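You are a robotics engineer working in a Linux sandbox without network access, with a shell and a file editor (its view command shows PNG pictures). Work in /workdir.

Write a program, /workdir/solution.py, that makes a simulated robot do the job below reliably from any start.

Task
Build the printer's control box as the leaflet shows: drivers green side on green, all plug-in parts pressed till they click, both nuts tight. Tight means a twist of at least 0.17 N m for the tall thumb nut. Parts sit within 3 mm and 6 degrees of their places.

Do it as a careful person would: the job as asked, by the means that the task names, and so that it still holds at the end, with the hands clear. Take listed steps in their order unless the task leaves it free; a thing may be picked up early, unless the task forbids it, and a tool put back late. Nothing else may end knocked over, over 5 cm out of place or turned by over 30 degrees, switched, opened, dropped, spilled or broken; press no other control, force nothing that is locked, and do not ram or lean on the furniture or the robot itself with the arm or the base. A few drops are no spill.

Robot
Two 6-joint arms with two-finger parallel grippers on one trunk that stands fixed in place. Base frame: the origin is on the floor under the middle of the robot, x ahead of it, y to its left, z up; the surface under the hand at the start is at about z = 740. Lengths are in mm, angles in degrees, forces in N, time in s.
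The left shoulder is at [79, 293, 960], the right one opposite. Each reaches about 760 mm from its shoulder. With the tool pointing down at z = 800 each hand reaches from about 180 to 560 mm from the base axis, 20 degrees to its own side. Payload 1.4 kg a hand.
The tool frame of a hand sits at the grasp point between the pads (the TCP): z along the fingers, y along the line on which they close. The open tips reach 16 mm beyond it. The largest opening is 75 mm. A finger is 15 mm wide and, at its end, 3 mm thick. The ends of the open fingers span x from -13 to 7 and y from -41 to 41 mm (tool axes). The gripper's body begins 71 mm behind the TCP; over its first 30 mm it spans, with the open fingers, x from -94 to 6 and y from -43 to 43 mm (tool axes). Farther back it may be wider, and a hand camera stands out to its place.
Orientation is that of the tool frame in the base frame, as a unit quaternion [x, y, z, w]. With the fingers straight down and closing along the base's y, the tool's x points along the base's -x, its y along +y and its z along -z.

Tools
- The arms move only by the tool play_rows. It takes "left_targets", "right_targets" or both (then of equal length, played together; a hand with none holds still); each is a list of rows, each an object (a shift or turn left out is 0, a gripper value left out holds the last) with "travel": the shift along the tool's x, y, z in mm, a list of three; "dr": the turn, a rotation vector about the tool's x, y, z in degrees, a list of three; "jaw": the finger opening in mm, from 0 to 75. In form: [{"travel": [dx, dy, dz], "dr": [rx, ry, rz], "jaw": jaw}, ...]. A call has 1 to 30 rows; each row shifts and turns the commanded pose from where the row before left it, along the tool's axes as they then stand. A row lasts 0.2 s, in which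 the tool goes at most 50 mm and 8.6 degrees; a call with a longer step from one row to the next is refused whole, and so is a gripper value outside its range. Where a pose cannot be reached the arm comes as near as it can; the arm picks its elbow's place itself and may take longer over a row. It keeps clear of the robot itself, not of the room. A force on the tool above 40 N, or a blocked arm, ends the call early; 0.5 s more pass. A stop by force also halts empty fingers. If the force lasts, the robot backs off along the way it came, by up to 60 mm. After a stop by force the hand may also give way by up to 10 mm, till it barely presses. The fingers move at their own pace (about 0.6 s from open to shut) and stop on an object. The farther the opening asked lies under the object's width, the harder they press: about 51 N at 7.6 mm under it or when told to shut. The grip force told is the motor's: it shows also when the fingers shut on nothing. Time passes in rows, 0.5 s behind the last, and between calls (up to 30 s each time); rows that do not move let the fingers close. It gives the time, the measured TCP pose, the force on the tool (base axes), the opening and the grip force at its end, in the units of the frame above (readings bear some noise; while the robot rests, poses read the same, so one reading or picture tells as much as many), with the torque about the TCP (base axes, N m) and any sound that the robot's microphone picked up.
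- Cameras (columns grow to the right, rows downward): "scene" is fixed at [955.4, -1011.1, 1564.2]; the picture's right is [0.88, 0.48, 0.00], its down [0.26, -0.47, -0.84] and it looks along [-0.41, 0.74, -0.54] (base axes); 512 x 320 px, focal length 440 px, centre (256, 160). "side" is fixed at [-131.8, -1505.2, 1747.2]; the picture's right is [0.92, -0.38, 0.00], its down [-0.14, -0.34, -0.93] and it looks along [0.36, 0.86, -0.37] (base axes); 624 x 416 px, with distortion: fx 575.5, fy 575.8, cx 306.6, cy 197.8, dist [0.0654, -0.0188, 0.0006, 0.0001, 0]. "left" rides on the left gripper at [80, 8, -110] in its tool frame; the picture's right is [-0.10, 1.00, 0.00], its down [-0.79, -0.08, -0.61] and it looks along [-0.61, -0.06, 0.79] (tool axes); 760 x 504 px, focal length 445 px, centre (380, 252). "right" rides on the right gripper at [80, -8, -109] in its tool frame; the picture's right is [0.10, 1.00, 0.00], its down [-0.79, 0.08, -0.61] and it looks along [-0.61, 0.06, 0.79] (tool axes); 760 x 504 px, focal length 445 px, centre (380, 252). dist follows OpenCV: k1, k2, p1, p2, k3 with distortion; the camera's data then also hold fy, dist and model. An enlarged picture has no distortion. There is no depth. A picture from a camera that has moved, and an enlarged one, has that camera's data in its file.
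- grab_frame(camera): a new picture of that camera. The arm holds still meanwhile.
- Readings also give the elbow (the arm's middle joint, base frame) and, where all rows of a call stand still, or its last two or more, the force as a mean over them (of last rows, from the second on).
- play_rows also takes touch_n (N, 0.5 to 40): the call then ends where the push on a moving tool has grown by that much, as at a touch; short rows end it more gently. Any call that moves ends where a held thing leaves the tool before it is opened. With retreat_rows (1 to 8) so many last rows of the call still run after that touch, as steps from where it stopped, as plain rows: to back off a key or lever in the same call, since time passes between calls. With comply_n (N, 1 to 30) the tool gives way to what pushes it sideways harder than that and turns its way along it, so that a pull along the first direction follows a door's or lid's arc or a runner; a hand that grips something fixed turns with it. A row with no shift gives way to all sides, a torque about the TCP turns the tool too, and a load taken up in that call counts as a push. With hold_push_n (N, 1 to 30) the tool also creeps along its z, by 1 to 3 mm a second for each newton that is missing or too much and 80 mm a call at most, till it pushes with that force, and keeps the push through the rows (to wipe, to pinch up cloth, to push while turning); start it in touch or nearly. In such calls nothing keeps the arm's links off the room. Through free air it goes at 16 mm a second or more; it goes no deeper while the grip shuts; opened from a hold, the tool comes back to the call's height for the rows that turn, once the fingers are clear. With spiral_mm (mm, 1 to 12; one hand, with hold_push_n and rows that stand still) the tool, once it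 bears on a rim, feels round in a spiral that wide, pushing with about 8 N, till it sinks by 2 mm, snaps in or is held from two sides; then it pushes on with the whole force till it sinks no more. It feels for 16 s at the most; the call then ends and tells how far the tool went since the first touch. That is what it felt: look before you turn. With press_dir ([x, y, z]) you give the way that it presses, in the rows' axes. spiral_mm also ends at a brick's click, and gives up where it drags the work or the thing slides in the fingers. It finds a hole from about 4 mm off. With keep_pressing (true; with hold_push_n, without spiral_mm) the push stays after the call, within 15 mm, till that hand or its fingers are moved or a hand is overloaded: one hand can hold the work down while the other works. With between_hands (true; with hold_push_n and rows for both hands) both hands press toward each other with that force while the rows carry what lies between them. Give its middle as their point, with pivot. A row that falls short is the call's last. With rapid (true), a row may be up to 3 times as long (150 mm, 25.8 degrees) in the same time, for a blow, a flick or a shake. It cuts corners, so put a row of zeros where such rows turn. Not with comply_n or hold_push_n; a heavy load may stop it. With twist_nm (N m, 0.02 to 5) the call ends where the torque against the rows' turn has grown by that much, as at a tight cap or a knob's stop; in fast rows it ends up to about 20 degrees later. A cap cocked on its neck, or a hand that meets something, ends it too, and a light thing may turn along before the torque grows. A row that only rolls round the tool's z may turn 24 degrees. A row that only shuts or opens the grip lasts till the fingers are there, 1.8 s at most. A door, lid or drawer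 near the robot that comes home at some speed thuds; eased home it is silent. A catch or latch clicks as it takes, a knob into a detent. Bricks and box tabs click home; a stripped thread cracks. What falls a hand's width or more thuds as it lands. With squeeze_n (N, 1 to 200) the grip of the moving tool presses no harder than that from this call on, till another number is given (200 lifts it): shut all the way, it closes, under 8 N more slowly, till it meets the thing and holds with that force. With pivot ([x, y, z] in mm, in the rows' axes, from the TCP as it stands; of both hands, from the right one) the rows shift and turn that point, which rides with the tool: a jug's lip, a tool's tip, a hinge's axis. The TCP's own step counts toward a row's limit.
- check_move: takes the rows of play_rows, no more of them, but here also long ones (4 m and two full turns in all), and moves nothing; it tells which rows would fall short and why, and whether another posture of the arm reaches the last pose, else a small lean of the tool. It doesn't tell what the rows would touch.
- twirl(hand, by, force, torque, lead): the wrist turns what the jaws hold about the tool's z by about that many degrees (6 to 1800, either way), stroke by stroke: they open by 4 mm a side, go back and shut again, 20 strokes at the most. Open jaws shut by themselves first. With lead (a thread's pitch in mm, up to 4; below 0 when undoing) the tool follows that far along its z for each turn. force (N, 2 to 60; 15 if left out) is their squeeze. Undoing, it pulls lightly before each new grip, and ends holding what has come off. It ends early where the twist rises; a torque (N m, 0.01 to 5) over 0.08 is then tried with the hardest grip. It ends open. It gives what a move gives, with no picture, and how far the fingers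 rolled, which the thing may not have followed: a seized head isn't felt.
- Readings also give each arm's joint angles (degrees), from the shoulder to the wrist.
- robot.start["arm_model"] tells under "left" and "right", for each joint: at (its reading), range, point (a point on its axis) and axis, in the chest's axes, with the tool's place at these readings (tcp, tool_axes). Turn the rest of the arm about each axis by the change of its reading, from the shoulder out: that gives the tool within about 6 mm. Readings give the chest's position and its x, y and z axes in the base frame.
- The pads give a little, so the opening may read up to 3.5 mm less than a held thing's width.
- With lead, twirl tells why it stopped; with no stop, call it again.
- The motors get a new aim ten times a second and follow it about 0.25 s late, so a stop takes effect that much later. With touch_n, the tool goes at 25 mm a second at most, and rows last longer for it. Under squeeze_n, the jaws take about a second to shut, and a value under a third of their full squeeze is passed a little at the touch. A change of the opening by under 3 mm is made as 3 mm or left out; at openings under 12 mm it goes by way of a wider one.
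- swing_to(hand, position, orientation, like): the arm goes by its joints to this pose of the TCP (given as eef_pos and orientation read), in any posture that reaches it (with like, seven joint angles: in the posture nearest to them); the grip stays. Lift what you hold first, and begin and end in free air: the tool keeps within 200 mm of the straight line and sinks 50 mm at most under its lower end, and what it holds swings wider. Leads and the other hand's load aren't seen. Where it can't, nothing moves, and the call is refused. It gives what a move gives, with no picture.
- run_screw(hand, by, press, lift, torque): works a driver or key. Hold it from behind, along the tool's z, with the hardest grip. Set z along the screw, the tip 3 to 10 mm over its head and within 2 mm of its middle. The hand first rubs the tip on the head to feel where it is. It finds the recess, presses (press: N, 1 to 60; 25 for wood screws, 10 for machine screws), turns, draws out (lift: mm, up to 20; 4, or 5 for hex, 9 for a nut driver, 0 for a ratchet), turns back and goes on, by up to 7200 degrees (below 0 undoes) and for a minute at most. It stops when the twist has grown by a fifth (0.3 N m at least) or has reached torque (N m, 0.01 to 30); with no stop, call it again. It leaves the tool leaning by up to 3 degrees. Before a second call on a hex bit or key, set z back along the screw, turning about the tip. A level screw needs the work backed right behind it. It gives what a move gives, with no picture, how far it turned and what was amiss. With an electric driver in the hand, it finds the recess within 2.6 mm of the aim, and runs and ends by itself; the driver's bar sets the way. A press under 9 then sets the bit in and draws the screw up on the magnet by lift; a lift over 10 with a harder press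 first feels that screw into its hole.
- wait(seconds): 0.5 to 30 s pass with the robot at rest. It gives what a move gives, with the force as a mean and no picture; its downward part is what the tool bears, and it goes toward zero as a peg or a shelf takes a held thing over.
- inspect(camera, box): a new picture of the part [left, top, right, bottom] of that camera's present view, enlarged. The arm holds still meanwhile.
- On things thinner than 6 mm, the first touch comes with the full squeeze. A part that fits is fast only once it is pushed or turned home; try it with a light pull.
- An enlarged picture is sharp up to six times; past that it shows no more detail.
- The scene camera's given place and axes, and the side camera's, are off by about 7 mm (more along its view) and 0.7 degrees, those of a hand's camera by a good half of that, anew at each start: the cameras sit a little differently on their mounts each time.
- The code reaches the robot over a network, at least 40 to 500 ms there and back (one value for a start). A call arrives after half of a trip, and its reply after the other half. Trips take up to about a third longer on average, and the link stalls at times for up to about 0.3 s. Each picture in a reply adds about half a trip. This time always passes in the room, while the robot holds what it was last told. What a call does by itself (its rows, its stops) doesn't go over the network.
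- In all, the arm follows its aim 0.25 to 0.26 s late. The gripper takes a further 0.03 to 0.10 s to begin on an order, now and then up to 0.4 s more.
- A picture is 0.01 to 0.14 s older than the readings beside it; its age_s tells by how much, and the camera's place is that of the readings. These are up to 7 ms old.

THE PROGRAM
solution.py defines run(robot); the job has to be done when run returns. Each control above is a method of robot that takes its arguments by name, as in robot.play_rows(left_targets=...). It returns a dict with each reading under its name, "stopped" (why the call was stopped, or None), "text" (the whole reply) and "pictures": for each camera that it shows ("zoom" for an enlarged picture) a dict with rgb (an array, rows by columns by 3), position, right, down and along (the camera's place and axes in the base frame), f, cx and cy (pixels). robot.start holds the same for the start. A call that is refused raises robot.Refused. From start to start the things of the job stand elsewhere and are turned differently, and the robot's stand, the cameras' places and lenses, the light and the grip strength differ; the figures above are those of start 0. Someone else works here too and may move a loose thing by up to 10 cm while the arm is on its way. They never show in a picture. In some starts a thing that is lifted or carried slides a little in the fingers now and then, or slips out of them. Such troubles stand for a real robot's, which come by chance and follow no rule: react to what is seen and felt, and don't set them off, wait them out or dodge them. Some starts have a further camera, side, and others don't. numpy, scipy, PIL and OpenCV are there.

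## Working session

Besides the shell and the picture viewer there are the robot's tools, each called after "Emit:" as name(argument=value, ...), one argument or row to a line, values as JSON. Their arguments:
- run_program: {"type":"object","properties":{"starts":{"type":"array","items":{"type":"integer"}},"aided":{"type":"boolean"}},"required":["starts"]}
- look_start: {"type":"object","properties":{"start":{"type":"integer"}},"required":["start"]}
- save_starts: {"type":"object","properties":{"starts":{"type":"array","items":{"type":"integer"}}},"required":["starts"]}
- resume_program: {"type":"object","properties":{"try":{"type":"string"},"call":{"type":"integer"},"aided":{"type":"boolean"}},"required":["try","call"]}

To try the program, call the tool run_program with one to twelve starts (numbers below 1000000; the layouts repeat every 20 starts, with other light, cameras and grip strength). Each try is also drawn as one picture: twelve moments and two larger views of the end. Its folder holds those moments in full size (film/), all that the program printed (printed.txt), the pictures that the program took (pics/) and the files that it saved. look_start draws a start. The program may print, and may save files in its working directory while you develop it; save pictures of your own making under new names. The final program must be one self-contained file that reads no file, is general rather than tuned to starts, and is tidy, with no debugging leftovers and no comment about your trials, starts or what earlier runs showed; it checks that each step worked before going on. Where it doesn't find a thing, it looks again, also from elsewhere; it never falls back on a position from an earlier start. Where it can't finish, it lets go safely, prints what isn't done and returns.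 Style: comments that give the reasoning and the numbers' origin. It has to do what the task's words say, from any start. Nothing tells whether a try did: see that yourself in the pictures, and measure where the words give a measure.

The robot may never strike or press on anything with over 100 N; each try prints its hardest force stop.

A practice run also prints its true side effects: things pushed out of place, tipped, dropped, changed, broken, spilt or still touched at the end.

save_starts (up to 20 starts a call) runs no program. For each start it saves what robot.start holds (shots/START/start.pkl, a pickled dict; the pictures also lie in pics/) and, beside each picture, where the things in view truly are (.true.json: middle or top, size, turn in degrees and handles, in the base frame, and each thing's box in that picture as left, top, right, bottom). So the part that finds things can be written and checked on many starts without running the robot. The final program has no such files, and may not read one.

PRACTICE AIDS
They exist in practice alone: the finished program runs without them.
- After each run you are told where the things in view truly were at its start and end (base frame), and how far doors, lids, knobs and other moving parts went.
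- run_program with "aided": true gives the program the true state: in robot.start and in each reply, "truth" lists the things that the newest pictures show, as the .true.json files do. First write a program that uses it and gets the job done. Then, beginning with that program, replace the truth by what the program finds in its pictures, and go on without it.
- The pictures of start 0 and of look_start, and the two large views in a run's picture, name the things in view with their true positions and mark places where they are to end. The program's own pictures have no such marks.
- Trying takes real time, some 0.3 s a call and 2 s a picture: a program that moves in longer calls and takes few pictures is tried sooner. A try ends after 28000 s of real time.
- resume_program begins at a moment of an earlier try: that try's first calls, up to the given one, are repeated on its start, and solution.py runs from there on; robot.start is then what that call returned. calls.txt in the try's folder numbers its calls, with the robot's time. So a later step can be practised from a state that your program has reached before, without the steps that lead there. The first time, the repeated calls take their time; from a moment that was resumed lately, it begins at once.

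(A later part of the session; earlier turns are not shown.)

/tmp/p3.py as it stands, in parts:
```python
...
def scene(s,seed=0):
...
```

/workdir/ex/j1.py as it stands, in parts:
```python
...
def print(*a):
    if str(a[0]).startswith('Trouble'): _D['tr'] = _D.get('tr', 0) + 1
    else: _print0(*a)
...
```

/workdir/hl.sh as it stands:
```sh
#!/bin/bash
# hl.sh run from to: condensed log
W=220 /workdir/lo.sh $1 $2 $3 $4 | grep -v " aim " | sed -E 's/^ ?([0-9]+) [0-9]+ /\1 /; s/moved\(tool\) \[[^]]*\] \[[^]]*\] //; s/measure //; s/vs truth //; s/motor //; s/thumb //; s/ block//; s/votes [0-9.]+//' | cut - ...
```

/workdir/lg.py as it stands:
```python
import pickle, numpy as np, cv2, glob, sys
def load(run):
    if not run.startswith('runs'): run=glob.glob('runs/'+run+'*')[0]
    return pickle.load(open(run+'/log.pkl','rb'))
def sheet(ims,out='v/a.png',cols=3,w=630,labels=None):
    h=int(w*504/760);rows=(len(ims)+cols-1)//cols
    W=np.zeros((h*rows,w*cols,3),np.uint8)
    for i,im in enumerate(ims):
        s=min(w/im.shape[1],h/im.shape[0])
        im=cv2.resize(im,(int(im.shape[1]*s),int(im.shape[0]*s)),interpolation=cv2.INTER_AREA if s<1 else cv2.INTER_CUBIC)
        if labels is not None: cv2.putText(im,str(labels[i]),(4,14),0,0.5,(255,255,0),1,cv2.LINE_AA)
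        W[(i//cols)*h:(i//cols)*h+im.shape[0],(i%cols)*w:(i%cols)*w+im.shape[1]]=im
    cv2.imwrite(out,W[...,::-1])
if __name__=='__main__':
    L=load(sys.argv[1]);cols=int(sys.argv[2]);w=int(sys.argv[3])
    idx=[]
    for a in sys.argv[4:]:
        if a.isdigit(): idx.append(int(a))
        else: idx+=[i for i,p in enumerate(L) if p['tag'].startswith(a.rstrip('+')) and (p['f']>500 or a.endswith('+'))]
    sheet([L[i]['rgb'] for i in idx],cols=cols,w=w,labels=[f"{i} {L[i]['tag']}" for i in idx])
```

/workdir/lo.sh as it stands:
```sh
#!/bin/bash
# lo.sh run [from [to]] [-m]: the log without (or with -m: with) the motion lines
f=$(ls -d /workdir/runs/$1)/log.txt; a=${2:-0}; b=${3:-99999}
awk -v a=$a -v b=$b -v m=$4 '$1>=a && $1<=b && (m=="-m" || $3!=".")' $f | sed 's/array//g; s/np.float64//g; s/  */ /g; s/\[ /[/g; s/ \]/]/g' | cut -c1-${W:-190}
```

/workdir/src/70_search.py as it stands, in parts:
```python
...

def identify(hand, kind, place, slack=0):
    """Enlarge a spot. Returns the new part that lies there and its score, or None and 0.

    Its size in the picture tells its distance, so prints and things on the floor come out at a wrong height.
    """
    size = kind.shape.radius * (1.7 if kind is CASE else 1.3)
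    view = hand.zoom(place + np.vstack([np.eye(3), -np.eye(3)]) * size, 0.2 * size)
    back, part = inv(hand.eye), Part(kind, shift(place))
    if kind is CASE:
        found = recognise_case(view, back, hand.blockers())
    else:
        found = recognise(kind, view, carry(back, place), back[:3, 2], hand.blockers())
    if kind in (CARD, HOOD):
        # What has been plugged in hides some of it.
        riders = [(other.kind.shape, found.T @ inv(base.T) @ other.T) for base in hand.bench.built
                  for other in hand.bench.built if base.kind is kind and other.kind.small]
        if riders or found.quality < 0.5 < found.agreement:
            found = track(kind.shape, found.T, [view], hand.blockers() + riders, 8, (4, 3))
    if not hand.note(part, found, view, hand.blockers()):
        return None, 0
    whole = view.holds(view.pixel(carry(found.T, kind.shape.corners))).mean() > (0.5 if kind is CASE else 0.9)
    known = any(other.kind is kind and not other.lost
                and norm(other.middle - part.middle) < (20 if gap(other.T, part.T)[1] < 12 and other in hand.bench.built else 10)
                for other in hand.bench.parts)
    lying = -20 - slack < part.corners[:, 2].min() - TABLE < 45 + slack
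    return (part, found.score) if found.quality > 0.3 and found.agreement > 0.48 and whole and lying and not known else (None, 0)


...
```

Emit:
run_program(
  starts=[1,10,15,16],
  aided=true,
)

```text
start 1: the program ran to its end; ended at 957 s after 398 calls; force stops 0; side effects: none; picture: runs/026_start1/film.png
truly, at the start (base frame, mm): controller case middle [533.0, 95.0, 754.0], turned 83.0 degrees; controller card middle [558.0, -97.0, 759.0], turned -170.0 degrees; fan hood middle [476.0, 491.0, 768.0], turned 131.0 degrees; motor driver middle [416.0, -279.0, 754.0], turned -150.0 degrees; motor driver middle [432.0, -310.0, 754.0], turned 79.0 degrees; motor driver middle [500.0, -238.0, 758.0], turned -147.0 degrees; motor driver middle [416.0, -222.0, 754.0], turned -168.0 degrees; flat fuse middle [509.0, -336.0, 745.0], turned 12.0 degrees; terminal block middle [570.0, -310.0, 745.0], turned -15.0 degrees; tall thumb nut middle [469.0, 335.0, 756.0], turned -82.0 degrees; tall thumb nut middle [435.0, 254.0, 756.0], turned 26.0 degrees; fan hood board middle [438.0, 378.0, 743.0], turned -92.0 degrees; circuit parts board middle [460.0, -180.0, 747.0], turned -90.0 degrees; orange t-shirt middle [661.0, -472.0, 776.0], its own corners (two of the hem, then the upper outer ends) [[665.0, -551.0, 745.0], [657.0, -479.0, 745.0], [759.0, -423.0, 745.0], [584.0, -527.0, 745.0]], the middle of its top edge [683.0, -388.0, 749.0], 21% lying open; laundry bin middle [670.0, -475.0, 782.0], turned 0.0 degrees
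truly, at the end (base frame, mm): controller case middle [401.0, 92.0, 754.0], turned 69.0 degrees; controller card middle [396.0, 93.0, 761.0], turned 69.0 degrees; fan hood middle [397.0, 94.0, 776.0], turned 69.0 degrees; motor driver middle [416.0, -279.0, 754.0], turned -150.0 degrees; motor driver middle [432.0, -310.0, 754.0], turned 79.0 degrees; motor driver middle [500.0, -238.0, 758.0], turned -147.0 degrees; motor driver middle [416.0, -222.0, 754.0], turned -168.0 degrees; flat fuse middle [509.0, -336.0, 745.0], turned 12.0 degrees; terminal block middle [570.0, -310.0, 745.0], turned -15.0 degrees; tall thumb nut middle [472.0, 335.0, 756.0], turned -24.0 degrees; tall thumb nut middle [436.0, 252.0, 756.0], turned -32.0 degrees; fan hood board middle [438.0, 378.0, 743.0], turned -92.0 degrees; circuit parts board middle [460.0, -180.0, 747.0], turned -90.0 degrees
The control box is built.
troubles 2 real 1772 cpu 430

start 10: the program ran to its end; ended at 402 s after 207 calls; force stops 0; side effects: none; picture: runs/026_start10/film.png
truly, at the start (base frame, mm): controller case middle [610.0, 100.0, 754.0], turned -90.0 degrees; controller card middle [551.0, -80.0, 764.0], turned -95.0 degrees; fan hood middle [573.0, 449.0, 768.0], turned 61.0 degrees; motor driver middle [464.0, -226.0, 757.0], turned -160.0 degrees; motor driver middle [591.0, -317.0, 758.0], turned 137.0 degrees; motor driver middle [400.0, -195.0, 751.0], turned -180.0 degrees; motor driver middle [541.0, -268.0, 758.0], turned 163.0 degrees; flat fuse middle [476.0, -34.0, 749.0], turned -114.0 degrees; terminal block middle [457.0, -307.0, 751.0], turned 94.0 degrees; tall thumb nut middle [453.0, 342.0, 756.0], turned 69.0 degrees; tall thumb nut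 middle [556.0, 250.0, 756.0], turned -158.0 degrees; fan hood board middle [512.0, 378.0, 743.0], turned -82.0 degrees
truly, at the end (base frame, mm): controller case middle [403.0, 104.0, 754.0], turned -53.0 degrees; controller card middle [407.0, 107.0, 761.0], turned -53.0 degrees; fan hood middle [406.0, 108.0, 776.0], turned 127.0 degrees; motor driver middle [464.0, -226.0, 757.0], turned -160.0 degrees; motor driver middle [591.0, -317.0, 758.0], turned 137.0 degrees; motor driver middle [400.0, -195.0, 751.0], turned -180.0 degrees; motor driver middle [541.0, -268.0, 758.0], turned 163.0 degrees; flat fuse middle [476.0, -34.0, 749.0], turned -114.0 degrees; terminal block middle [457.0, -307.0, 751.0], turned 94.0 degrees; tall thumb nut middle [385.0, 375.0, 750.0], turned -22.0 degrees; tall thumb nut middle [557.0, 248.0, 756.0], turned -101.0 degrees; fan hood board middle [512.0, 378.0, 743.0], turned -82.0 degrees; circuit parts board middle [514.0, -181.0, 747.0], turned -89.0 degrees
The control box is built.
troubles 0 real 761 cpu 154

start 15: the program ran to its end; ended at 547 s after 252 calls; force stops 0; side effects: none; picture: runs/026_start15/film.png
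truly, at the start (base frame, mm): controller case middle [353.0, 97.0, 754.0], turned -27.0 degrees; controller card middle [410.0, -91.0, 760.0], turned 50.0 degrees; fan hood middle [301.0, 490.0, 768.0], turned -57.0 degrees; motor driver middle [265.0, -177.0, 757.0], turned 171.0 degrees; motor driver middle [436.0, -218.0, 750.0], turned -29.0 degrees; motor driver middle [350.0, -195.0, 757.0], turned 43.0 degrees; motor driver middle [247.0, -298.0, 757.0], turned -163.0 degrees; flat fuse middle [279.0, -150.0, 749.0], turned -21.0 degrees; terminal block middle [229.0, -277.0, 751.0], turned 21.0 degrees; tall thumb nut middle [353.0, 257.0, 756.0], turned -67.0 degrees; tall thumb nut middle [246.0, 331.0, 754.0], turned 98.0 degrees; circuit parts board middle [315.0, -178.0, 747.0], turned -91.0 degrees; fan hood board middle [337.0, 390.0, 743.0], turned -91.0 degrees; control box leaflet middle [639.0, 169.0, 873.0], turned -100.0 degrees
truly, at the end (base frame, mm): controller case middle [357.0, 104.0, 754.0], turned -131.0 degrees; controller card middle [360.0, 101.0, 761.0], turned -131.0 degrees; fan hood middle [360.0, 102.0, 776.0], turned -131.0 degrees; motor driver middle [265.0, -177.0, 757.0], turned 171.0 degrees; motor driver middle [436.0, -218.0, 750.0], turned -29.0 degrees; motor driver middle [350.0, -195.0, 757.0], turned 43.0 degrees; motor driver middle [247.0, -298.0, 757.0], turned -163.0 degrees; flat fuse middle [279.0, -150.0, 749.0], turned -21.0 degrees; terminal block middle [229.0, -277.0, 751.0], turned 21.0 degrees; tall thumb nut middle [353.0, 257.0, 756.0], turned -67.0 degrees; tall thumb nut middle [246.0, 331.0, 754.0], turned 98.0 degrees; fan hood board middle [337.0, 390.0, 743.0], turned -91.0 degrees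; orange t-shirt middle [511.0, -472.0, 776.0], its own corners (two of the hem, then the upper outer ends) [[516.0, -551.0, 745.0], [507.0, -479.0, 745.0], [609.0, -422.0, 745.0], [434.0, -527.0, 745.0]], the middle of its top edge [534.0, -388.0, 749.0], 21% lying open; circuit parts board middle [315.0, -178.0, 747.0], turned -91.0 degrees; laundry bin middle [520.0, -475.0, 782.0], turned 0.0 degrees
The control box is built.
troubles 1 real 1005 cpu 204

start 16: the program ran to its end; ended at 713 s after 309 calls; force stops 0; side effects: none; picture: runs/026_start16/film.png
truly, at the start (base frame, mm): controller case middle [485.0, -2.0, 754.0], turned -76.0 degrees; controller card middle [475.0, -204.0, 757.0], turned 109.0 degrees; fan hood middle [270.0, 358.0, 768.0], turned 142.0 degrees; motor driver middle [302.0, -397.0, 757.0], turned -78.0 degrees; motor driver middle [253.0, -298.0, 753.0], turned -14.0 degrees; motor driver middle [300.0, -293.0, 757.0], turned 85.0 degrees; motor driver middle [353.0, -395.0, 757.0], turned -174.0 degrees; flat fuse middle [312.0, -188.0, 749.0], turned -117.0 degrees; terminal block middle [253.0, -380.0, 748.0], turned -162.0 degrees; tall thumb nut middle [424.0, 199.0, 756.0], turned 144.0 degrees; tall thumb nut middle [368.0, 158.0, 753.0], turned -51.0 degrees; circuit parts board middle [360.0, -280.0, 747.0], turned -90.0 degrees; fan hood board middle [357.0, 310.0, 743.0], turned -90.0 degrees; control box leaflet middle [673.0, -19.0, 873.0], turned -90.0 degrees
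truly, at the end (base frame, mm): controller case middle [397.0, -2.0, 754.0], turned 59.0 degrees; controller card middle [394.0, 0.0, 761.0], turned 59.0 degrees; fan hood middle [392.0, 0.0, 776.0], turned 59.0 degrees; motor driver middle [302.0, -397.0, 757.0], turned -78.0 degrees; motor driver middle [253.0, -298.0, 753.0], turned -14.0 degrees; motor driver middle [300.0, -293.0, 757.0], turned 85.0 degrees; motor driver middle [353.0, -395.0, 757.0], turned -174.0 degrees; flat fuse middle [312.0, -188.0, 749.0], turned -117.0 degrees; terminal block middle [253.0, -380.0, 748.0], turned -162.0 degrees; tall thumb nut middle [426.0, 201.0, 756.0], turned 87.0 degrees; tall thumb nut middle [368.0, 158.0, 753.0], turned -51.0 degrees; fan hood board middle [357.0, 310.0, 743.0], turned -90.0 degrees; circuit parts board middle [360.0, -280.0, 747.0], turned -90.0 degrees; orange t-shirt middle [561.0, -572.0, 776.0], its own corners (two of the hem, then the upper outer ends) [[565.0, -651.0, 745.0], [557.0, -579.0, 745.0], [659.0, -523.0, 745.0], [484.0, -627.0, 745.0]], the middle of its top edge [583.0, -488.0, 749.0], 21% lying open; laundry bin middle [570.0, -575.0, 782.0], turned 0.0 degrees
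The control box is built.
troubles 0 real 1298 cpu 297
```

```bash
cd /workdir && for s in 1 10 15 16; do echo == $s; ./hl.sh 026_start$s 0 9999 | grep -E "TROUBLE|SKIP|checkpoint|peck|watch|sits|stage" | grep -v "done [2-7]\|done 9\|done 10" | cut -c1-120; done
```

```text
== 1
180 == checkpoint 180 surveyed
203 stage 62.52488113484866 3.3334239976547226 19.522912480856412 left [390. 92.6 735.1] 67.02481329514869
228 stage 20.89435212822607 0 20.89435212822607 None [400. 94.7 736.3] 68.346841644969
228 == checkpoint 228 staged
247 TROUBLE the card slipped in the right hand
288 == checkpoint 288 holding card
289 TROUBLE the card slipped in the right hand
312 == checkpoint 312 holding card
345 peck 0 card 0.7 0.5 off [-0.6 0.3 0.4] [-0.1 -0.1 -0.] 
345 == checkpoint 345 inserted card
351 sits card 0.6 0.1 [-0.3 0.3 0.4] [-0. -0.1 -0.1]
351 == checkpoint 351 done 1
371 == checkpoint 371 holding hood
374 watch right [-201.5 -228.5 300.6]
391 peck 0 hood 0.9 -0.5 off [0.6 0.4 -0.5] [-0.1 -0. 0.2] 
391 == checkpoint 391 inserted hood
396 sits hood 1.5 0.2 [0.8 0.4 -1.2] [0.1 -0.1 0.2]
396 == checkpoint 396 done 8
== 10
64 == checkpoint 64 surveyed
64 stage 84.46878429109988 10.534407184244394 13.925791044244875 left [390. 104.9 733.6] -60.28697876379943
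90 stage 17.31975343222041 0 17.31975343222041 None [410.9 109.3 735.7] -53.610795314015505
90 == checkpoint 90 staged
111 == checkpoint 111 holding card
143 peck 0 card 0.2 1.4 off [0.1 -0. 1.] [0.2 0.2 0.1] 
143 == checkpoint 143 inserted card
149 sits card 0.6 0.2 [0.4 -0. 0.5] [0.1 -0.2 0.]
149 == checkpoint 149 done 1
171 == checkpoint 171 holding hood
174 watch right [30.9 -292.3 311.7]
200 peck 0 hood 1.0 -0.7 off [-1. 0.2 -0.9] [-0.1 0.2 0.1] 
200 == checkpoint 200 inserted hood
205 sits hood 0.5 0.0 [-0.3 -0.1 -0.4] [0. 0. 0.]
205 == checkpoint 205 done 8
== 15
101 == checkpoint 101 surveyed
101 stage 19.867669171250604 5.783303452259505 6.892743627029424 left [355. 103.2 739.3] -132.10553826549045
129 stage 7.705144614729166 0 7.705144614729166 None [362. 97.3 738.1] -131.6201116302543
129 == checkpoint 129 staged
149 == checkpoint 149 holding card
151 TROUBLE the card slipped in the right hand
174 == checkpoint 174 holding card
198 peck 0 card 0.5 0.6 off [0.4 0.2 0.5] [0.1 0. 0.1] 
198 == checkpoint 198 inserted card
204 sits card 0.7 0.2 [0.4 0.3 0.5] [0.1 0. 0.1]
204 == checkpoint 204 done 1
223 == checkpoint 223 holding hood
226 watch right [-204.4 -225.2 300.9]
245 peck 0 hood 1.0 0.4 off [-0.5 0.8 0.4] [0.1 0. -0.] 
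245 == checkpoint 245 inserted hood
250 sits hood 0.8 0.1 [0.3 0.6 -0.4] [-0.1 -0.1 0.]
250 == checkpoint 250 done 8
== 16
160 == checkpoint 160 surveyed
179 stage 33.49043437246469 6.099939587501067 13.199178289091309 left [390. 1.5 740.] 59.72029346553305
206 stage 13.102604202926143 0 13.102604202926143 None [392.5 2.6 740.6] 59.657743284773865
206 == checkpoint 206 staged
226 == checkpoint 226 holding card
253 peck 0 card 0.7 0.8 off [0.6 -0.3 0.4] [-0.4 0.1 -0.] 
253 == checkpoint 253 inserted card
259 sits card 0.7 0.1 [0.5 -0.3 0.3] [-0.1 0. -0.]
259 == checkpoint 259 done 1
276 == checkpoint 276 holding hood
279 watch right [-203.2 -230. 300.4]
302 peck 0 hood 0.6 -0.8 off [0.6 -0. -1.] [-0.2 0.1 0.1] 
302 == checkpoint 302 inserted hood
307 sits hood 2.5 0.3 [1.5 0.3 -2.] [-0.1 -0.3 0.]
307 == checkpoint 307 done 8
```

```bash
cd /workdir && for s in 1 16; do echo == $s; C=125 ./hl.sh 026_start$s 40 204 | grep identify | awk '{k=$4; if(k!="card" || $5!="OK") print}' | grep -E "OK|hood|case" | sed 's/identify //' | head -42; done
```

```text
== 1
44 l case BAD [414.6 639. 766.] q0.17 a0.91 n607 low -9 [-126.9 197. -7.6] yaw 26/83 tilt 0/0
45 l case BAD [424. 265.8 766.] q0.17 a0.91 n615 low -8 [-125.1 200. -6.] yaw 28/83 tilt 0/0
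46 l case BAD [451.1 329.6 766.] q0.16 a0.91 n616 low -7 [-124.9 199.1 -5.8] yaw 28/83 tilt 0/0
47 l hood OK [437.3 524.7 766.] q0.38 a0.96 n433 low -2 [-1.4 -3. -5.4] yaw 131/131 tilt 1/0
59 l nut OK [433. 258.6 753.9] q0.64 a0.97 n221 low 1 [-5.1 -2.1 -4.9] yaw 26/26 tilt 80/81
60 l nut OK [461.1 324.7 753.9] q0.64 a0.89 n212 low -0 [-3.5 -2.9 -5.9] yaw -83/-82 tilt 81/81
63 l case BAD [414.3 640.9 766.] q0.14 a0.92 n608 low -2 [-119.6 206.7 0.] yaw 25/83 tilt 0/0
78 r driver OK [498.3 -241.6 751.4] q0.58 a0.94 n683 low 8 [-2.7 -0.6 -2.1] yaw -142/-147 tilt 96/96
79 r driver OK [411.3 -281.8 751.4] q0.59 a0.93 n722 low 4 [-2.3 -0.2 -2.1] yaw -146/-150 tilt 95/96
80 r driver OK [430.8 -307. 751.4] q0.56 a0.95 n710 low 4 [-2.2 -0. -2.8] yaw 75/79 tilt 96/96
81 r driver OK [411.9 -222.9 751.4] q0.53 a0.90 n699 low 4 [-1.6 0.3 -2.2] yaw -161/-168 tilt 95/96
100 l case BAD [376.6 657.2 766.] q0.17 a0.90 n557 low -7 [-127.3 198.4 -5.4] yaw 23/83 tilt 0/0
101 l case BAD [202.8 395.4 766.] q0.17 a0.91 n536 low -7 [-127.7 199.3 -5.2] yaw 21/83 tilt 0/0
112 l case BAD [376.4 657. 766.] q0.18 a0.91 n551 low -9 [-126.1 197.4 -7.7] yaw 22/83 tilt 0/0
148 l case BAD [474.1 622.3 766.] q0.12 a0.60 n659 low 2 [33.7 545.7 3.1] yaw -163/83 tilt 0/0
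168 l case BAD [479.8 611.6 766.] q0.11 a0.71 n708 low -0 [74.7 558.8 1.3] yaw -117/83 tilt 0/0
187 l case BAD [414.4 638.4 766.] q0.16 a0.91 n604 low -6 [-127.1 197.5 -4.1] yaw 31/83 tilt 0/0
195 l case OK [569.9 89.2 766.] q0.63 a0.99 n554 low -5 [-4.6 -3.1 -3.4] yaw 82/83 tilt 0/0
== 16
52 l case BAD [358.8 172.5 766.] q0.10 a0.93 n606 low 1 [-33. 245.4 2.4] yaw -36/-76 tilt 0/0
53 l case BAD [412.7 211.8 766.] q0.10 a0.92 n606 low 1 [-34.7 246.7 2.1] yaw -36/-76 tilt 0/0
54 l case BAD [437.2 537.6 766.] q0.10 a0.92 n606 low 0 [-32.3 244.8 1.9] yaw -36/-76 tilt 0/0
56 l fuse OK [403.5 531.5 750.4] q0.30 a0.69 n117 low 3 [94.7 714.7 1.1] yaw -90/-117 tilt 94/90
58 l nut OK [361.5 165.7 753.9] q0.52 a0.95 n196 low -2 [-2.3 2.3 -2.4] yaw -50/-51 tilt 93/93
59 l nut OK [417.4 206.5 753.9] q0.51 a0.85 n201 low 3 [-2.1 3.2 -2.6] yaw 145/144 tilt 81/81
62 l case BAD [438.4 537.8 766.] q0.09 a0.92 n611 low -1 [-36.6 249.1 0.9] yaw -34/-76 tilt 0/0
64 l fuse OK [403.8 530.8 750.4] q0.31 a0.67 n117 low 7 [94.5 714.9 3.7] yaw -89/-117 tilt 87/90
68 l hood OK [264.5 373.7 766.] q0.49 a0.86 n662 low 3 [-3.4 2.5 -1.] yaw 143/142 tilt 1/0
84 l case BAD [401. 548.9 766.] q0.08 a0.76 n691 low 0 [37.5 594.4 1.7] yaw -113/-76 tilt 0/0
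142 l case BAD [445.5 576.6 766.] q0.09 a0.69 n694 low -1 [72.8 622.4 0.4] yaw -108/-76 tilt 0/0
156 l case BAD [437. 12.3 766.] q0.11 a0.89 n635 low 6 [-82.9 163.7 7.9] yaw 151/-76 tilt 0/0
175 l case BAD [445.6 575.9 766.] q0.11 a0.69 n739 low -1 [66. 608.3 0.4] yaw -115/-76 tilt 0/0
179 r case OK [439.3 -23.1 766.] q0.53 a0.99 n528 low -0 [-1.4 2.3 1.5] yaw -75/-76 tilt 0/0
```

```bash
cd /workdir && cat > sv.py <<'EOF'
"""sv.py run from to: the plain photos of a run between two calls"""
import sys,glob,cv2,json,numpy as np
from lg import sheet
run=glob.glob('/workdir/runs/'+sys.argv[1])[0]
ks=[(int(l.split()[0].rstrip(':.')),'grab' in l) for l in open(run+'/calls.txt') if 'grab_frame' in l or 'inspect' in l]
fs=[f for f in sorted(glob.glob(run+'/pics/*.png'),key=lambda f:int(f.split('/')[-1].split('_')[0])) if '/000_' not in f and 'zoom' not in f]
ns=[n for n,g in ks if g];print(len(ns),len(fs))
S=[(n,f) for n,f in zip(ns,fs) if int(sys.argv[2])<=n<=int(sys.argv[3])]
sheet([cv2.imread(f)[...,::-1].copy() for n,f in S],'/workdir/v/a.png',int(sys.argv[4]),int(sys.argv[5]),['%d %s'%(n,f.split('_')[-1][0]) for n,f in S])
EOF
head -3 runs/026_start16/calls.txt | cut -c1-100; python sv.py 026_start16 48 180 4 340;  C=100 ./hl.sh 026_start16 48 180 | grep identify | awk '{print $4,$5}' | sort | uniq -c
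```

```text
1 3.2 s play_rows
2 6.5 s play_rows
3 6.7 s grab_frame
36 36
      2 card OK
      8 case BAD
      1 case OK
     52 fuse BAD
      2 fuse OK
      1 hood OK
      2 nut OK
     16 terminal BAD
```

View /workdir/v/a.png

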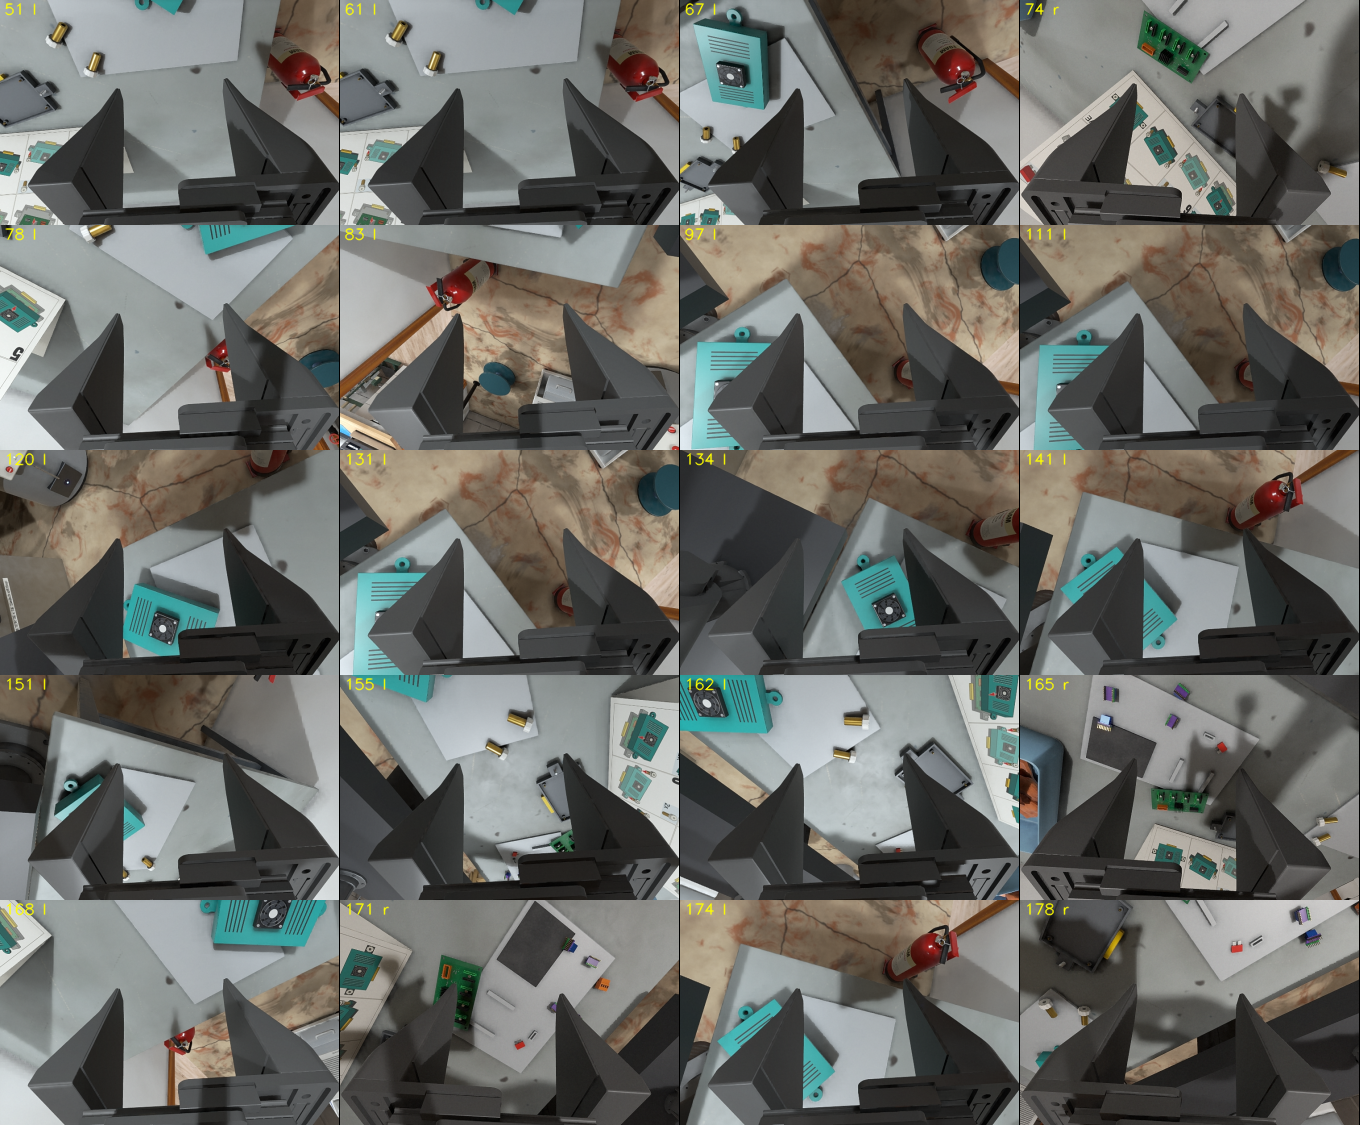

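Emit:
save_starts(
  starts=[100,101,102,103,104,105,106,107,108,109,110,111,112,113,114,115,116,117,118,119],
)

```text
shots/100: start.pkl, pics/000_scene.true.json, pics/000_right.true.json, pics/000_left.true.json, pics/000_side.true.json
shots/101: start.pkl, pics/000_scene.true.json, pics/000_right.true.json, pics/000_left.true.json, pics/000_side.true.json
shots/102: start.pkl, pics/000_scene.true.json, pics/000_right.true.json, pics/000_left.true.json, pics/000_side.true.json
shots/103: start.pkl, pics/000_scene.true.json, pics/000_right.true.json, pics/000_left.true.json, pics/000_side.true.json
shots/104: start.pkl, pics/000_scene.true.json, pics/000_right.true.json, pics/000_left.true.json, pics/000_side.true.json
shots/105: start.pkl, pics/000_scene.true.json, pics/000_right.true.json, pics/000_left.true.json, pics/000_side.true.json
shots/106: start.pkl, pics/000_scene.true.json, pics/000_right.true.json, pics/000_left.true.json, pics/000_side.true.json
shots/107: start.pkl, pics/000_scene.true.json, pics/000_right.true.json, pics/000_left.true.json, pics/000_side.true.json
shots/108: start.pkl, pics/000_scene.true.json, pics/000_right.true.json, pics/000_left.true.json, pics/000_side.true.json
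shots/109: start.pkl, pics/000_scene.true.json, pics/000_right.true.json, pics/000_left.true.json, pics/000_side.true.json
shots/110: start.pkl, pics/000_scene.true.json, pics/000_right.true.json, pics/000_left.true.json, pics/000_side.true.json
shots/111: start.pkl, pics/000_scene.true.json, pics/000_right.true.json, pics/000_left.true.json, pics/000_side.true.json
shots/112: start.pkl, pics/000_scene.true.json, pics/000_right.true.json, pics/000_left.true.json, pics/000_side.true.json
shots/113: start.pkl, pics/000_scene.true.json, pics/000_right.true.json, pics/000_left.true.json, pics/000_side.true.json
shots/114: start.pkl, pics/000_scene.true.json, pics/000_right.true.json, pics/000_left.true.json, pics/000_side.true.json
shots/115: start.pkl, pics/000_scene.true.json, pics/000_right.true.json, pics/000_left.true.json, pics/000_side.true.json
shots/116: start.pkl, pics/000_scene.true.json, pics/000_right.true.json, pics/000_left.true.json, pics/000_side.true.json
shots/117: start.pkl, pics/000_scene.true.json, pics/000_right.true.json, pics/000_left.true.json, pics/000_side.true.json
shots/118: start.pkl, pics/000_scene.true.json, pics/000_right.true.json, pics/000_left.true.json, pics/000_side.true.json
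shots/119: start.pkl, pics/000_scene.true.json, pics/000_right.true.json, pics/000_left.true.json, pics/000_side.true.json
```

```bash
cd /workdir && python - <<'EOF'
import cv2,glob
from lg import sheet
S=list(range(100,120))
sheet([cv2.imread(glob.glob('shots/%d/pics/*scene.png'%s)[0])[...,::-1].copy() for s in S],'v/a.png',5,270,S)
EOF
```

```text
(no output)
```

View /workdir/v/a.png

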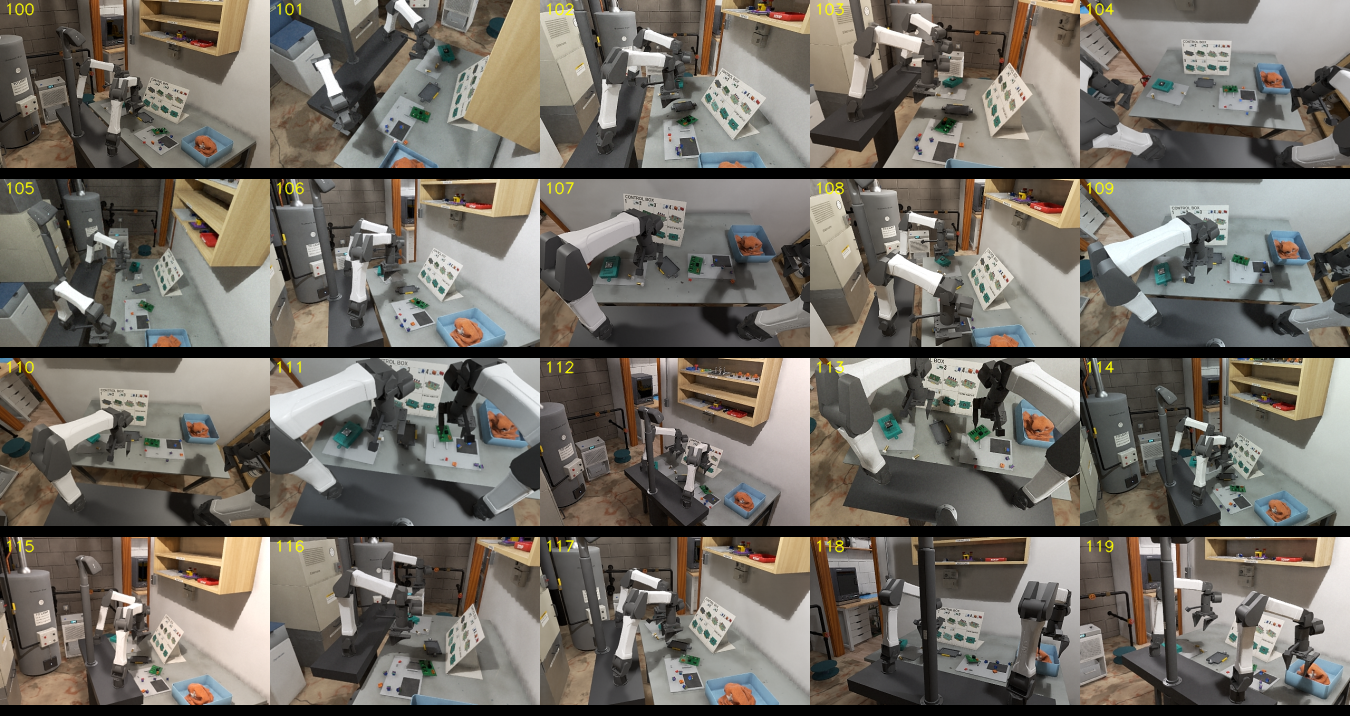

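```bash
cd /workdir && cat src/70_search.py
```

```text
# ---------------------------------------------------------------------------
# Finding the parts, and calibrating the arms on the way
# ---------------------------------------------------------------------------

def spots(hand, view, kind):
    """Where patches of the kind's colours and size lie (base frame), apart from the parts that are known."""
    scores = colour_scores(view.levels[0])
    # Red is taken widely, since the glossy fuse mirrors the green card; so it takes in the terminal's orange.
    mask = np.uint8(scores[..., kind.colours].sum(-1) - scores[..., ORANGE] * (kind is FUSE) > 0.5)
    for part in hand.bench.parts:
        for colour, corners in part.kind.shape.solids:
            points = carry(inv(hand.eye) @ part.T, corners)
            if colour in kind.colours and points[:, 2].min() > 20 and not part.lost:
                hull = cv2.convexHull(np.int32(view.pixel(points)))
                cv2.polylines(cv2.fillConvexPoly(mask, hull, 0), [hull], True, 0, 7 if part.kind is kind else 13)
    count, labels = cv2.connectedComponents(cv2.dilate(mask, np.ones((5, 5), np.uint8)))
    found = []
    for label in range(1, count):
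        pixels = np.argwhere((labels == label) & (mask > 0))[:, ::-1]
        ray = hand.eye[:3, :3] @ view.ray(pixels.mean(0))
        depth = (TABLE + 6 + min(kind.shape.radius / 3, 20) - hand.eye[2, 3]) / min(ray[2], -0.1)
        place, area = hand.eye[:3, 3] + depth * ray, len(pixels) * (depth / view.f) ** 2
        if (kind.area[0] < area < kind.area[1] and view.holds(pixels.mean(0), 15)
                and norm((CELLS - place)[:, :2], axis=1).min() < 40):
            found.append((area, place))
    return [place for _, place in sorted(found, key=lambda item: -item[0])]


def recognise(kind, view, place, up, blockers):
    """Fit a kind of part in any attitude near place (camera frame); a large part that lies is right side up."""
    allowed = None if kind.small or up is None else lambda turns: turns[:, :, 2] @ up > 0.9
    starts = [T for _, T in kind.templates.guesses(view, place, allowed, 4 if allowed else 8)]
    found = best_fit(kind.shape, starts, [view], blockers)
    found = best_fit(kind.shape, [found.T] + [found.T @ mimic for mimic in kind.mimics], [view], blockers)
    return retilt(kind.shape, found, [view], blockers, 0.03) if kind.small else found


def identify(hand, kind, place, slack=0):
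    """Enlarge a spot. Returns the new part that lies there and its score, or None and 0.

    Its size in the picture tells its distance, so prints and things on the floor come out at a wrong height.
    """
    size = kind.shape.radius * (1.7 if kind is CASE else 1.3)
    view = hand.zoom(place + np.vstack([np.eye(3), -np.eye(3)]) * size, 0.2 * size)
    back, part = inv(hand.eye), Part(kind, shift(place))
    if kind is CASE:
        found = recognise_case(view, back, hand.blockers())
    else:
        found = recognise(kind, view, carry(back, place), back[:3, 2], hand.blockers())
    if kind in (CARD, HOOD):
        # What has been plugged in hides some of it.
        riders = [(other.kind.shape, found.T @ inv(base.T) @ other.T) for base in hand.bench.built
                  for other in hand.bench.built if base.kind is kind and other.kind.small]
        if riders or found.quality < 0.5 < found.agreement:
            found = track(kind.shape, found.T, [view], hand.blockers() + riders, 8, (4, 3))
    if not hand.note(part, found, view, hand.blockers()):
        return None, 0
    whole = view.holds(view.pixel(carry(found.T, kind.shape.corners))).mean() > (0.5 if kind is CASE else 0.9)
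    known = any(other.kind is kind and not other.lost
                and norm(other.middle - part.middle) < (20 if gap(other.T, part.T)[1] < 12 and other in hand.bench.built else 10)
                for other in hand.bench.parts)
    lying = -20 - slack < part.corners[:, 2].min() - TABLE < 45 + slack
    return (part, found.score) if found.quality > 0.3 and found.agreement > 0.48 and whole and lying and not known else (None, 0)


def recognise_case(view, back, blockers):
    """The case lies flat, so its yellow bar tells its pose but for the side on which the body lies."""
    mask = np.uint8(colour_scores(view.levels[0])[..., GOLD] > 0.5)
    count, labels, sizes, _ = cv2.connectedComponentsWithStats(mask)
    starts, eye = [], inv(back)
    for label in 1 + np.argsort(-sizes[1:, cv2.CC_STAT_AREA])[:2]:
        rays = view.ray(np.argwhere(labels == label)[:, ::-1]) @ back[:3, :3]
        bar = eye[:3, 3] + rays * ((TABLE + 10 - eye[2, 3]) / rays[:, 2:])
        along = np.linalg.svd(bar - bar.mean(0), full_matrices=False)[2][0]
        starts += [back @ pose(turn((heading(along) + yaw) * Z), bar.mean(0)) @ shift([0, 52.5, -10])
                   for yaw in (-2, 2, 178, 182)]
    rough = best_fit(CASE.shape, starts, [view], blockers, ((6, 6, 2), (0.3, 0.3, 4)))
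    return track(CASE.shape, rough.T, [view], blockers, 8, (4, (0.5, 0.5, 2))) if starts else rough


def coverage(hand, poses, points=CELLS, steep=38):
    """For each tool pose, which points its camera shows well: near, steeply, and behind neither fingers nor plate."""
    eyes = poses @ hand.mount
    x, y, z = carry_each(inv(eyes), points).transpose(2, 0, 1)
    rays = points - eyes[:, None, :3, 3]
    distance = norm(rays, axis=2)
    free = (y < -0.15 * z) | (np.abs(x) < 0.2 * z) & (y < 0.3 * z) | (np.abs(x) > 0.5 * z + y) & (y < 0.1 * z)
    free &= points[:, 0] + rays[..., 0] * (PLATE[2] - points[:, 2]) / rays[..., 2] > PLATE[0] + 8
    return free & (np.abs(x) < 0.78 * z) & (y > -0.52 * z) & (distance < 520) & (rays[..., 2] < -np.sin(np.radians(steep)) * distance)


def note_roughness(hand, view, cells):
    """Note the strongest edge within 28 mm of these cells. Rims and ribs show in every picture, shadows only in some."""
    patch = np.stack(np.meshgrid(*[np.arange(-28, 29, 2)] * 2, -6), -1)[:, :, 0]
    for i in np.flatnonzero(cells):
        light = np.log(view.colours(view.pixel(carry(inv(hand.eye), CELLS[i] + patch)), 2).sum(2) + 30)
        hand.bench.roughness[i] = min(hand.bench.roughness[i], np.abs(cv2.Laplacian(light, -1))[1:-1, 1:-1].max())


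def survey(bench, wanted, near=None, views=14, slack=0):
    """Look over the table until the wanted numbers of parts are known, each time from the place that
    shows most of what has been seen least. With near, the cells around that point count most."""
    def missing():
        return [kind for kind, n in wanted.items() if sum(part.kind is kind and not part.lost for part in bench.parts) < n]

    worth, dismissed, doubtful = np.ones(len(CELLS)), [], []
    if near is not None:
        worth = 0.02 + np.exp(-0.5 * (norm((CELLS - near)[:, :2], axis=1) / 120) ** 2)
    for _ in range(views):
        if not missing():
            break
        options = []
        for hand in (hand for hand in bench.hands if not hand.load):
            poses = np.vstack([hand.viewpoints(target, 370, 130)[i % 3::3] for i, target in enumerate(CELLS[::11])
                               if target[1] * hand.arm.side > -120])
            gains = coverage(hand, poses) @ worth * (1 - np.abs(hand.arm.joints(poses) - hand.q).max(1) / 900)
            if hand.other.load:
                gains *= (-hand.arm.side * carry_each(poses, hand.arm.HULL)[..., 1]).max(1) < 170
            # A little chance in the choice, so that a second search doesn't repeat the first.
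            gains *= bench.random.uniform(0.9, 1, len(gains))
            options.append((gains.max(), poses[gains.argmax()], hand))
        _, T, hand = max(options, key=lambda option: option[0])
        hand.other.withdraw()
        hand.travel(T)
        hand.set_jaws(75)
        view, covered = hand.photo(), coverage(hand, hand.T[None])[0]
        worth[covered] *= 0.1
        note_roughness(hand, view, covered)
        for kind in missing():
            # Parts that touch make one spot, so the spots are told anew after each find.
            tried = []
            while kind in missing():
                places = [place for place in spots(hand, view, kind) if all(norm(place - other) > 5 for other in tried)
                          and sum(k is kind and norm(place - other) < 25 for k, other in dismissed) < 2]
                if not places:
                    break
                place = places[0]
                tried.append(place)
                if coverage(hand, hand.T[None], place[None]).all():
                    part, score = identify(hand, kind, place, slack)
                    # A weak find counts only when a second view has it at the same place.
                    if part and (score > 1.1 or any(other.kind is kind and norm(other.middle - part.middle) < 12
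                                                    and gap(eye, hand.eye)[0] > 40 for other, eye in doubtful)):
                        bench.add(part)
                        continue
                    if part:
                        doubtful.append((part, hand.eye))
                    else:
                        dismissed.append((kind, place))
                # Ill seen from here: worth a look from elsewhere.
                worth[norm(CELLS - place, axis=1).argmin()] += 0.05 * worth.sum() * (kind in missing())
    return missing()


def fit_mount(hand, views):
    """Find how the camera sits on the hand; along its view that may be 15 mm from what is told. In the
    median of several pictures the background fades, and the front half of the open fingers stays sharp."""
    view = View(dict(views[0].picture, rgb=np.median([view.picture['rgb'] for view in views], axis=0)), hand.white)
    shape = Shape(finger_solids(75))
    shape.weights *= (shape.points[:, 2] > -35) & (np.abs(shape.tangents[:, 2]) > 0.1)
    fits = [fit(shape, shift([0, y, z]) @ inv(hand.mount), [view], 8, doubt=(10, 0.3)) for y in (-6, 0, 6) for z in (-12, 0, 12)]
    hand.mount = inv(max(fits, key=lambda found: found.quality).T)


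def sight(hand, card, count=6):
    """Look at the card from postures as unlike as can be. Returns the sightings, for calibrate()."""
    hand.other.withdraw()
    hand.set_jaws(75)
    poses = np.vstack([hand.viewpoints(card.middle, distance, 120) for distance in (270, 330, 390)])
    joints, chosen = hand.arm.joints(poses), [hand.arm.room(poses).argmax()]
    while len(chosen) < count:
        chosen.append(norm((joints[:, None] - joints[chosen]) / [1, 1, 1, 1, 1, 2], axis=2).min(1).argmax())
    seen, views = [], []
    for i in sorted(chosen, key=lambda i: abs(joints[i, 5] - 118 * np.sign(hand.q[5]))):
        hand.travel(poses[i])
        views.append(hand.photo())
        for place in sorted(spots(hand, views[-1], CARD), key=lambda place: norm(place - card.middle))[:1]:
            part, _ = identify(hand, CARD, place, slack=40)
            if part:
                seen.append((hand.q, inv(hand.eye) @ part.T))
    fit_mount(hand, views)
    return [(hand.arm, q, hand.mount @ T) for q, T in seen]


def calibrate_on_card(bench):
    """Both hands look at the card, the part with the most edges. Should it be moved meanwhile, begin again."""
    for _ in range(3):
        if survey(bench, {CARD: 1}, near=np.array([450, 0, TABLE]), slack=40):
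            break
        card = bench.parts.pop()
        sightings = [sight(hand, card) for hand in bench.hands]
        if min(map(len, sightings)) >= 4:
            good = np.split(calibrate(sum(sightings, [])) < 5, [len(sightings[0])])
            if min(map(sum, good)) >= 4:
                return
    raise Trouble('the card could not be seen well enough to calibrate the arms')
```

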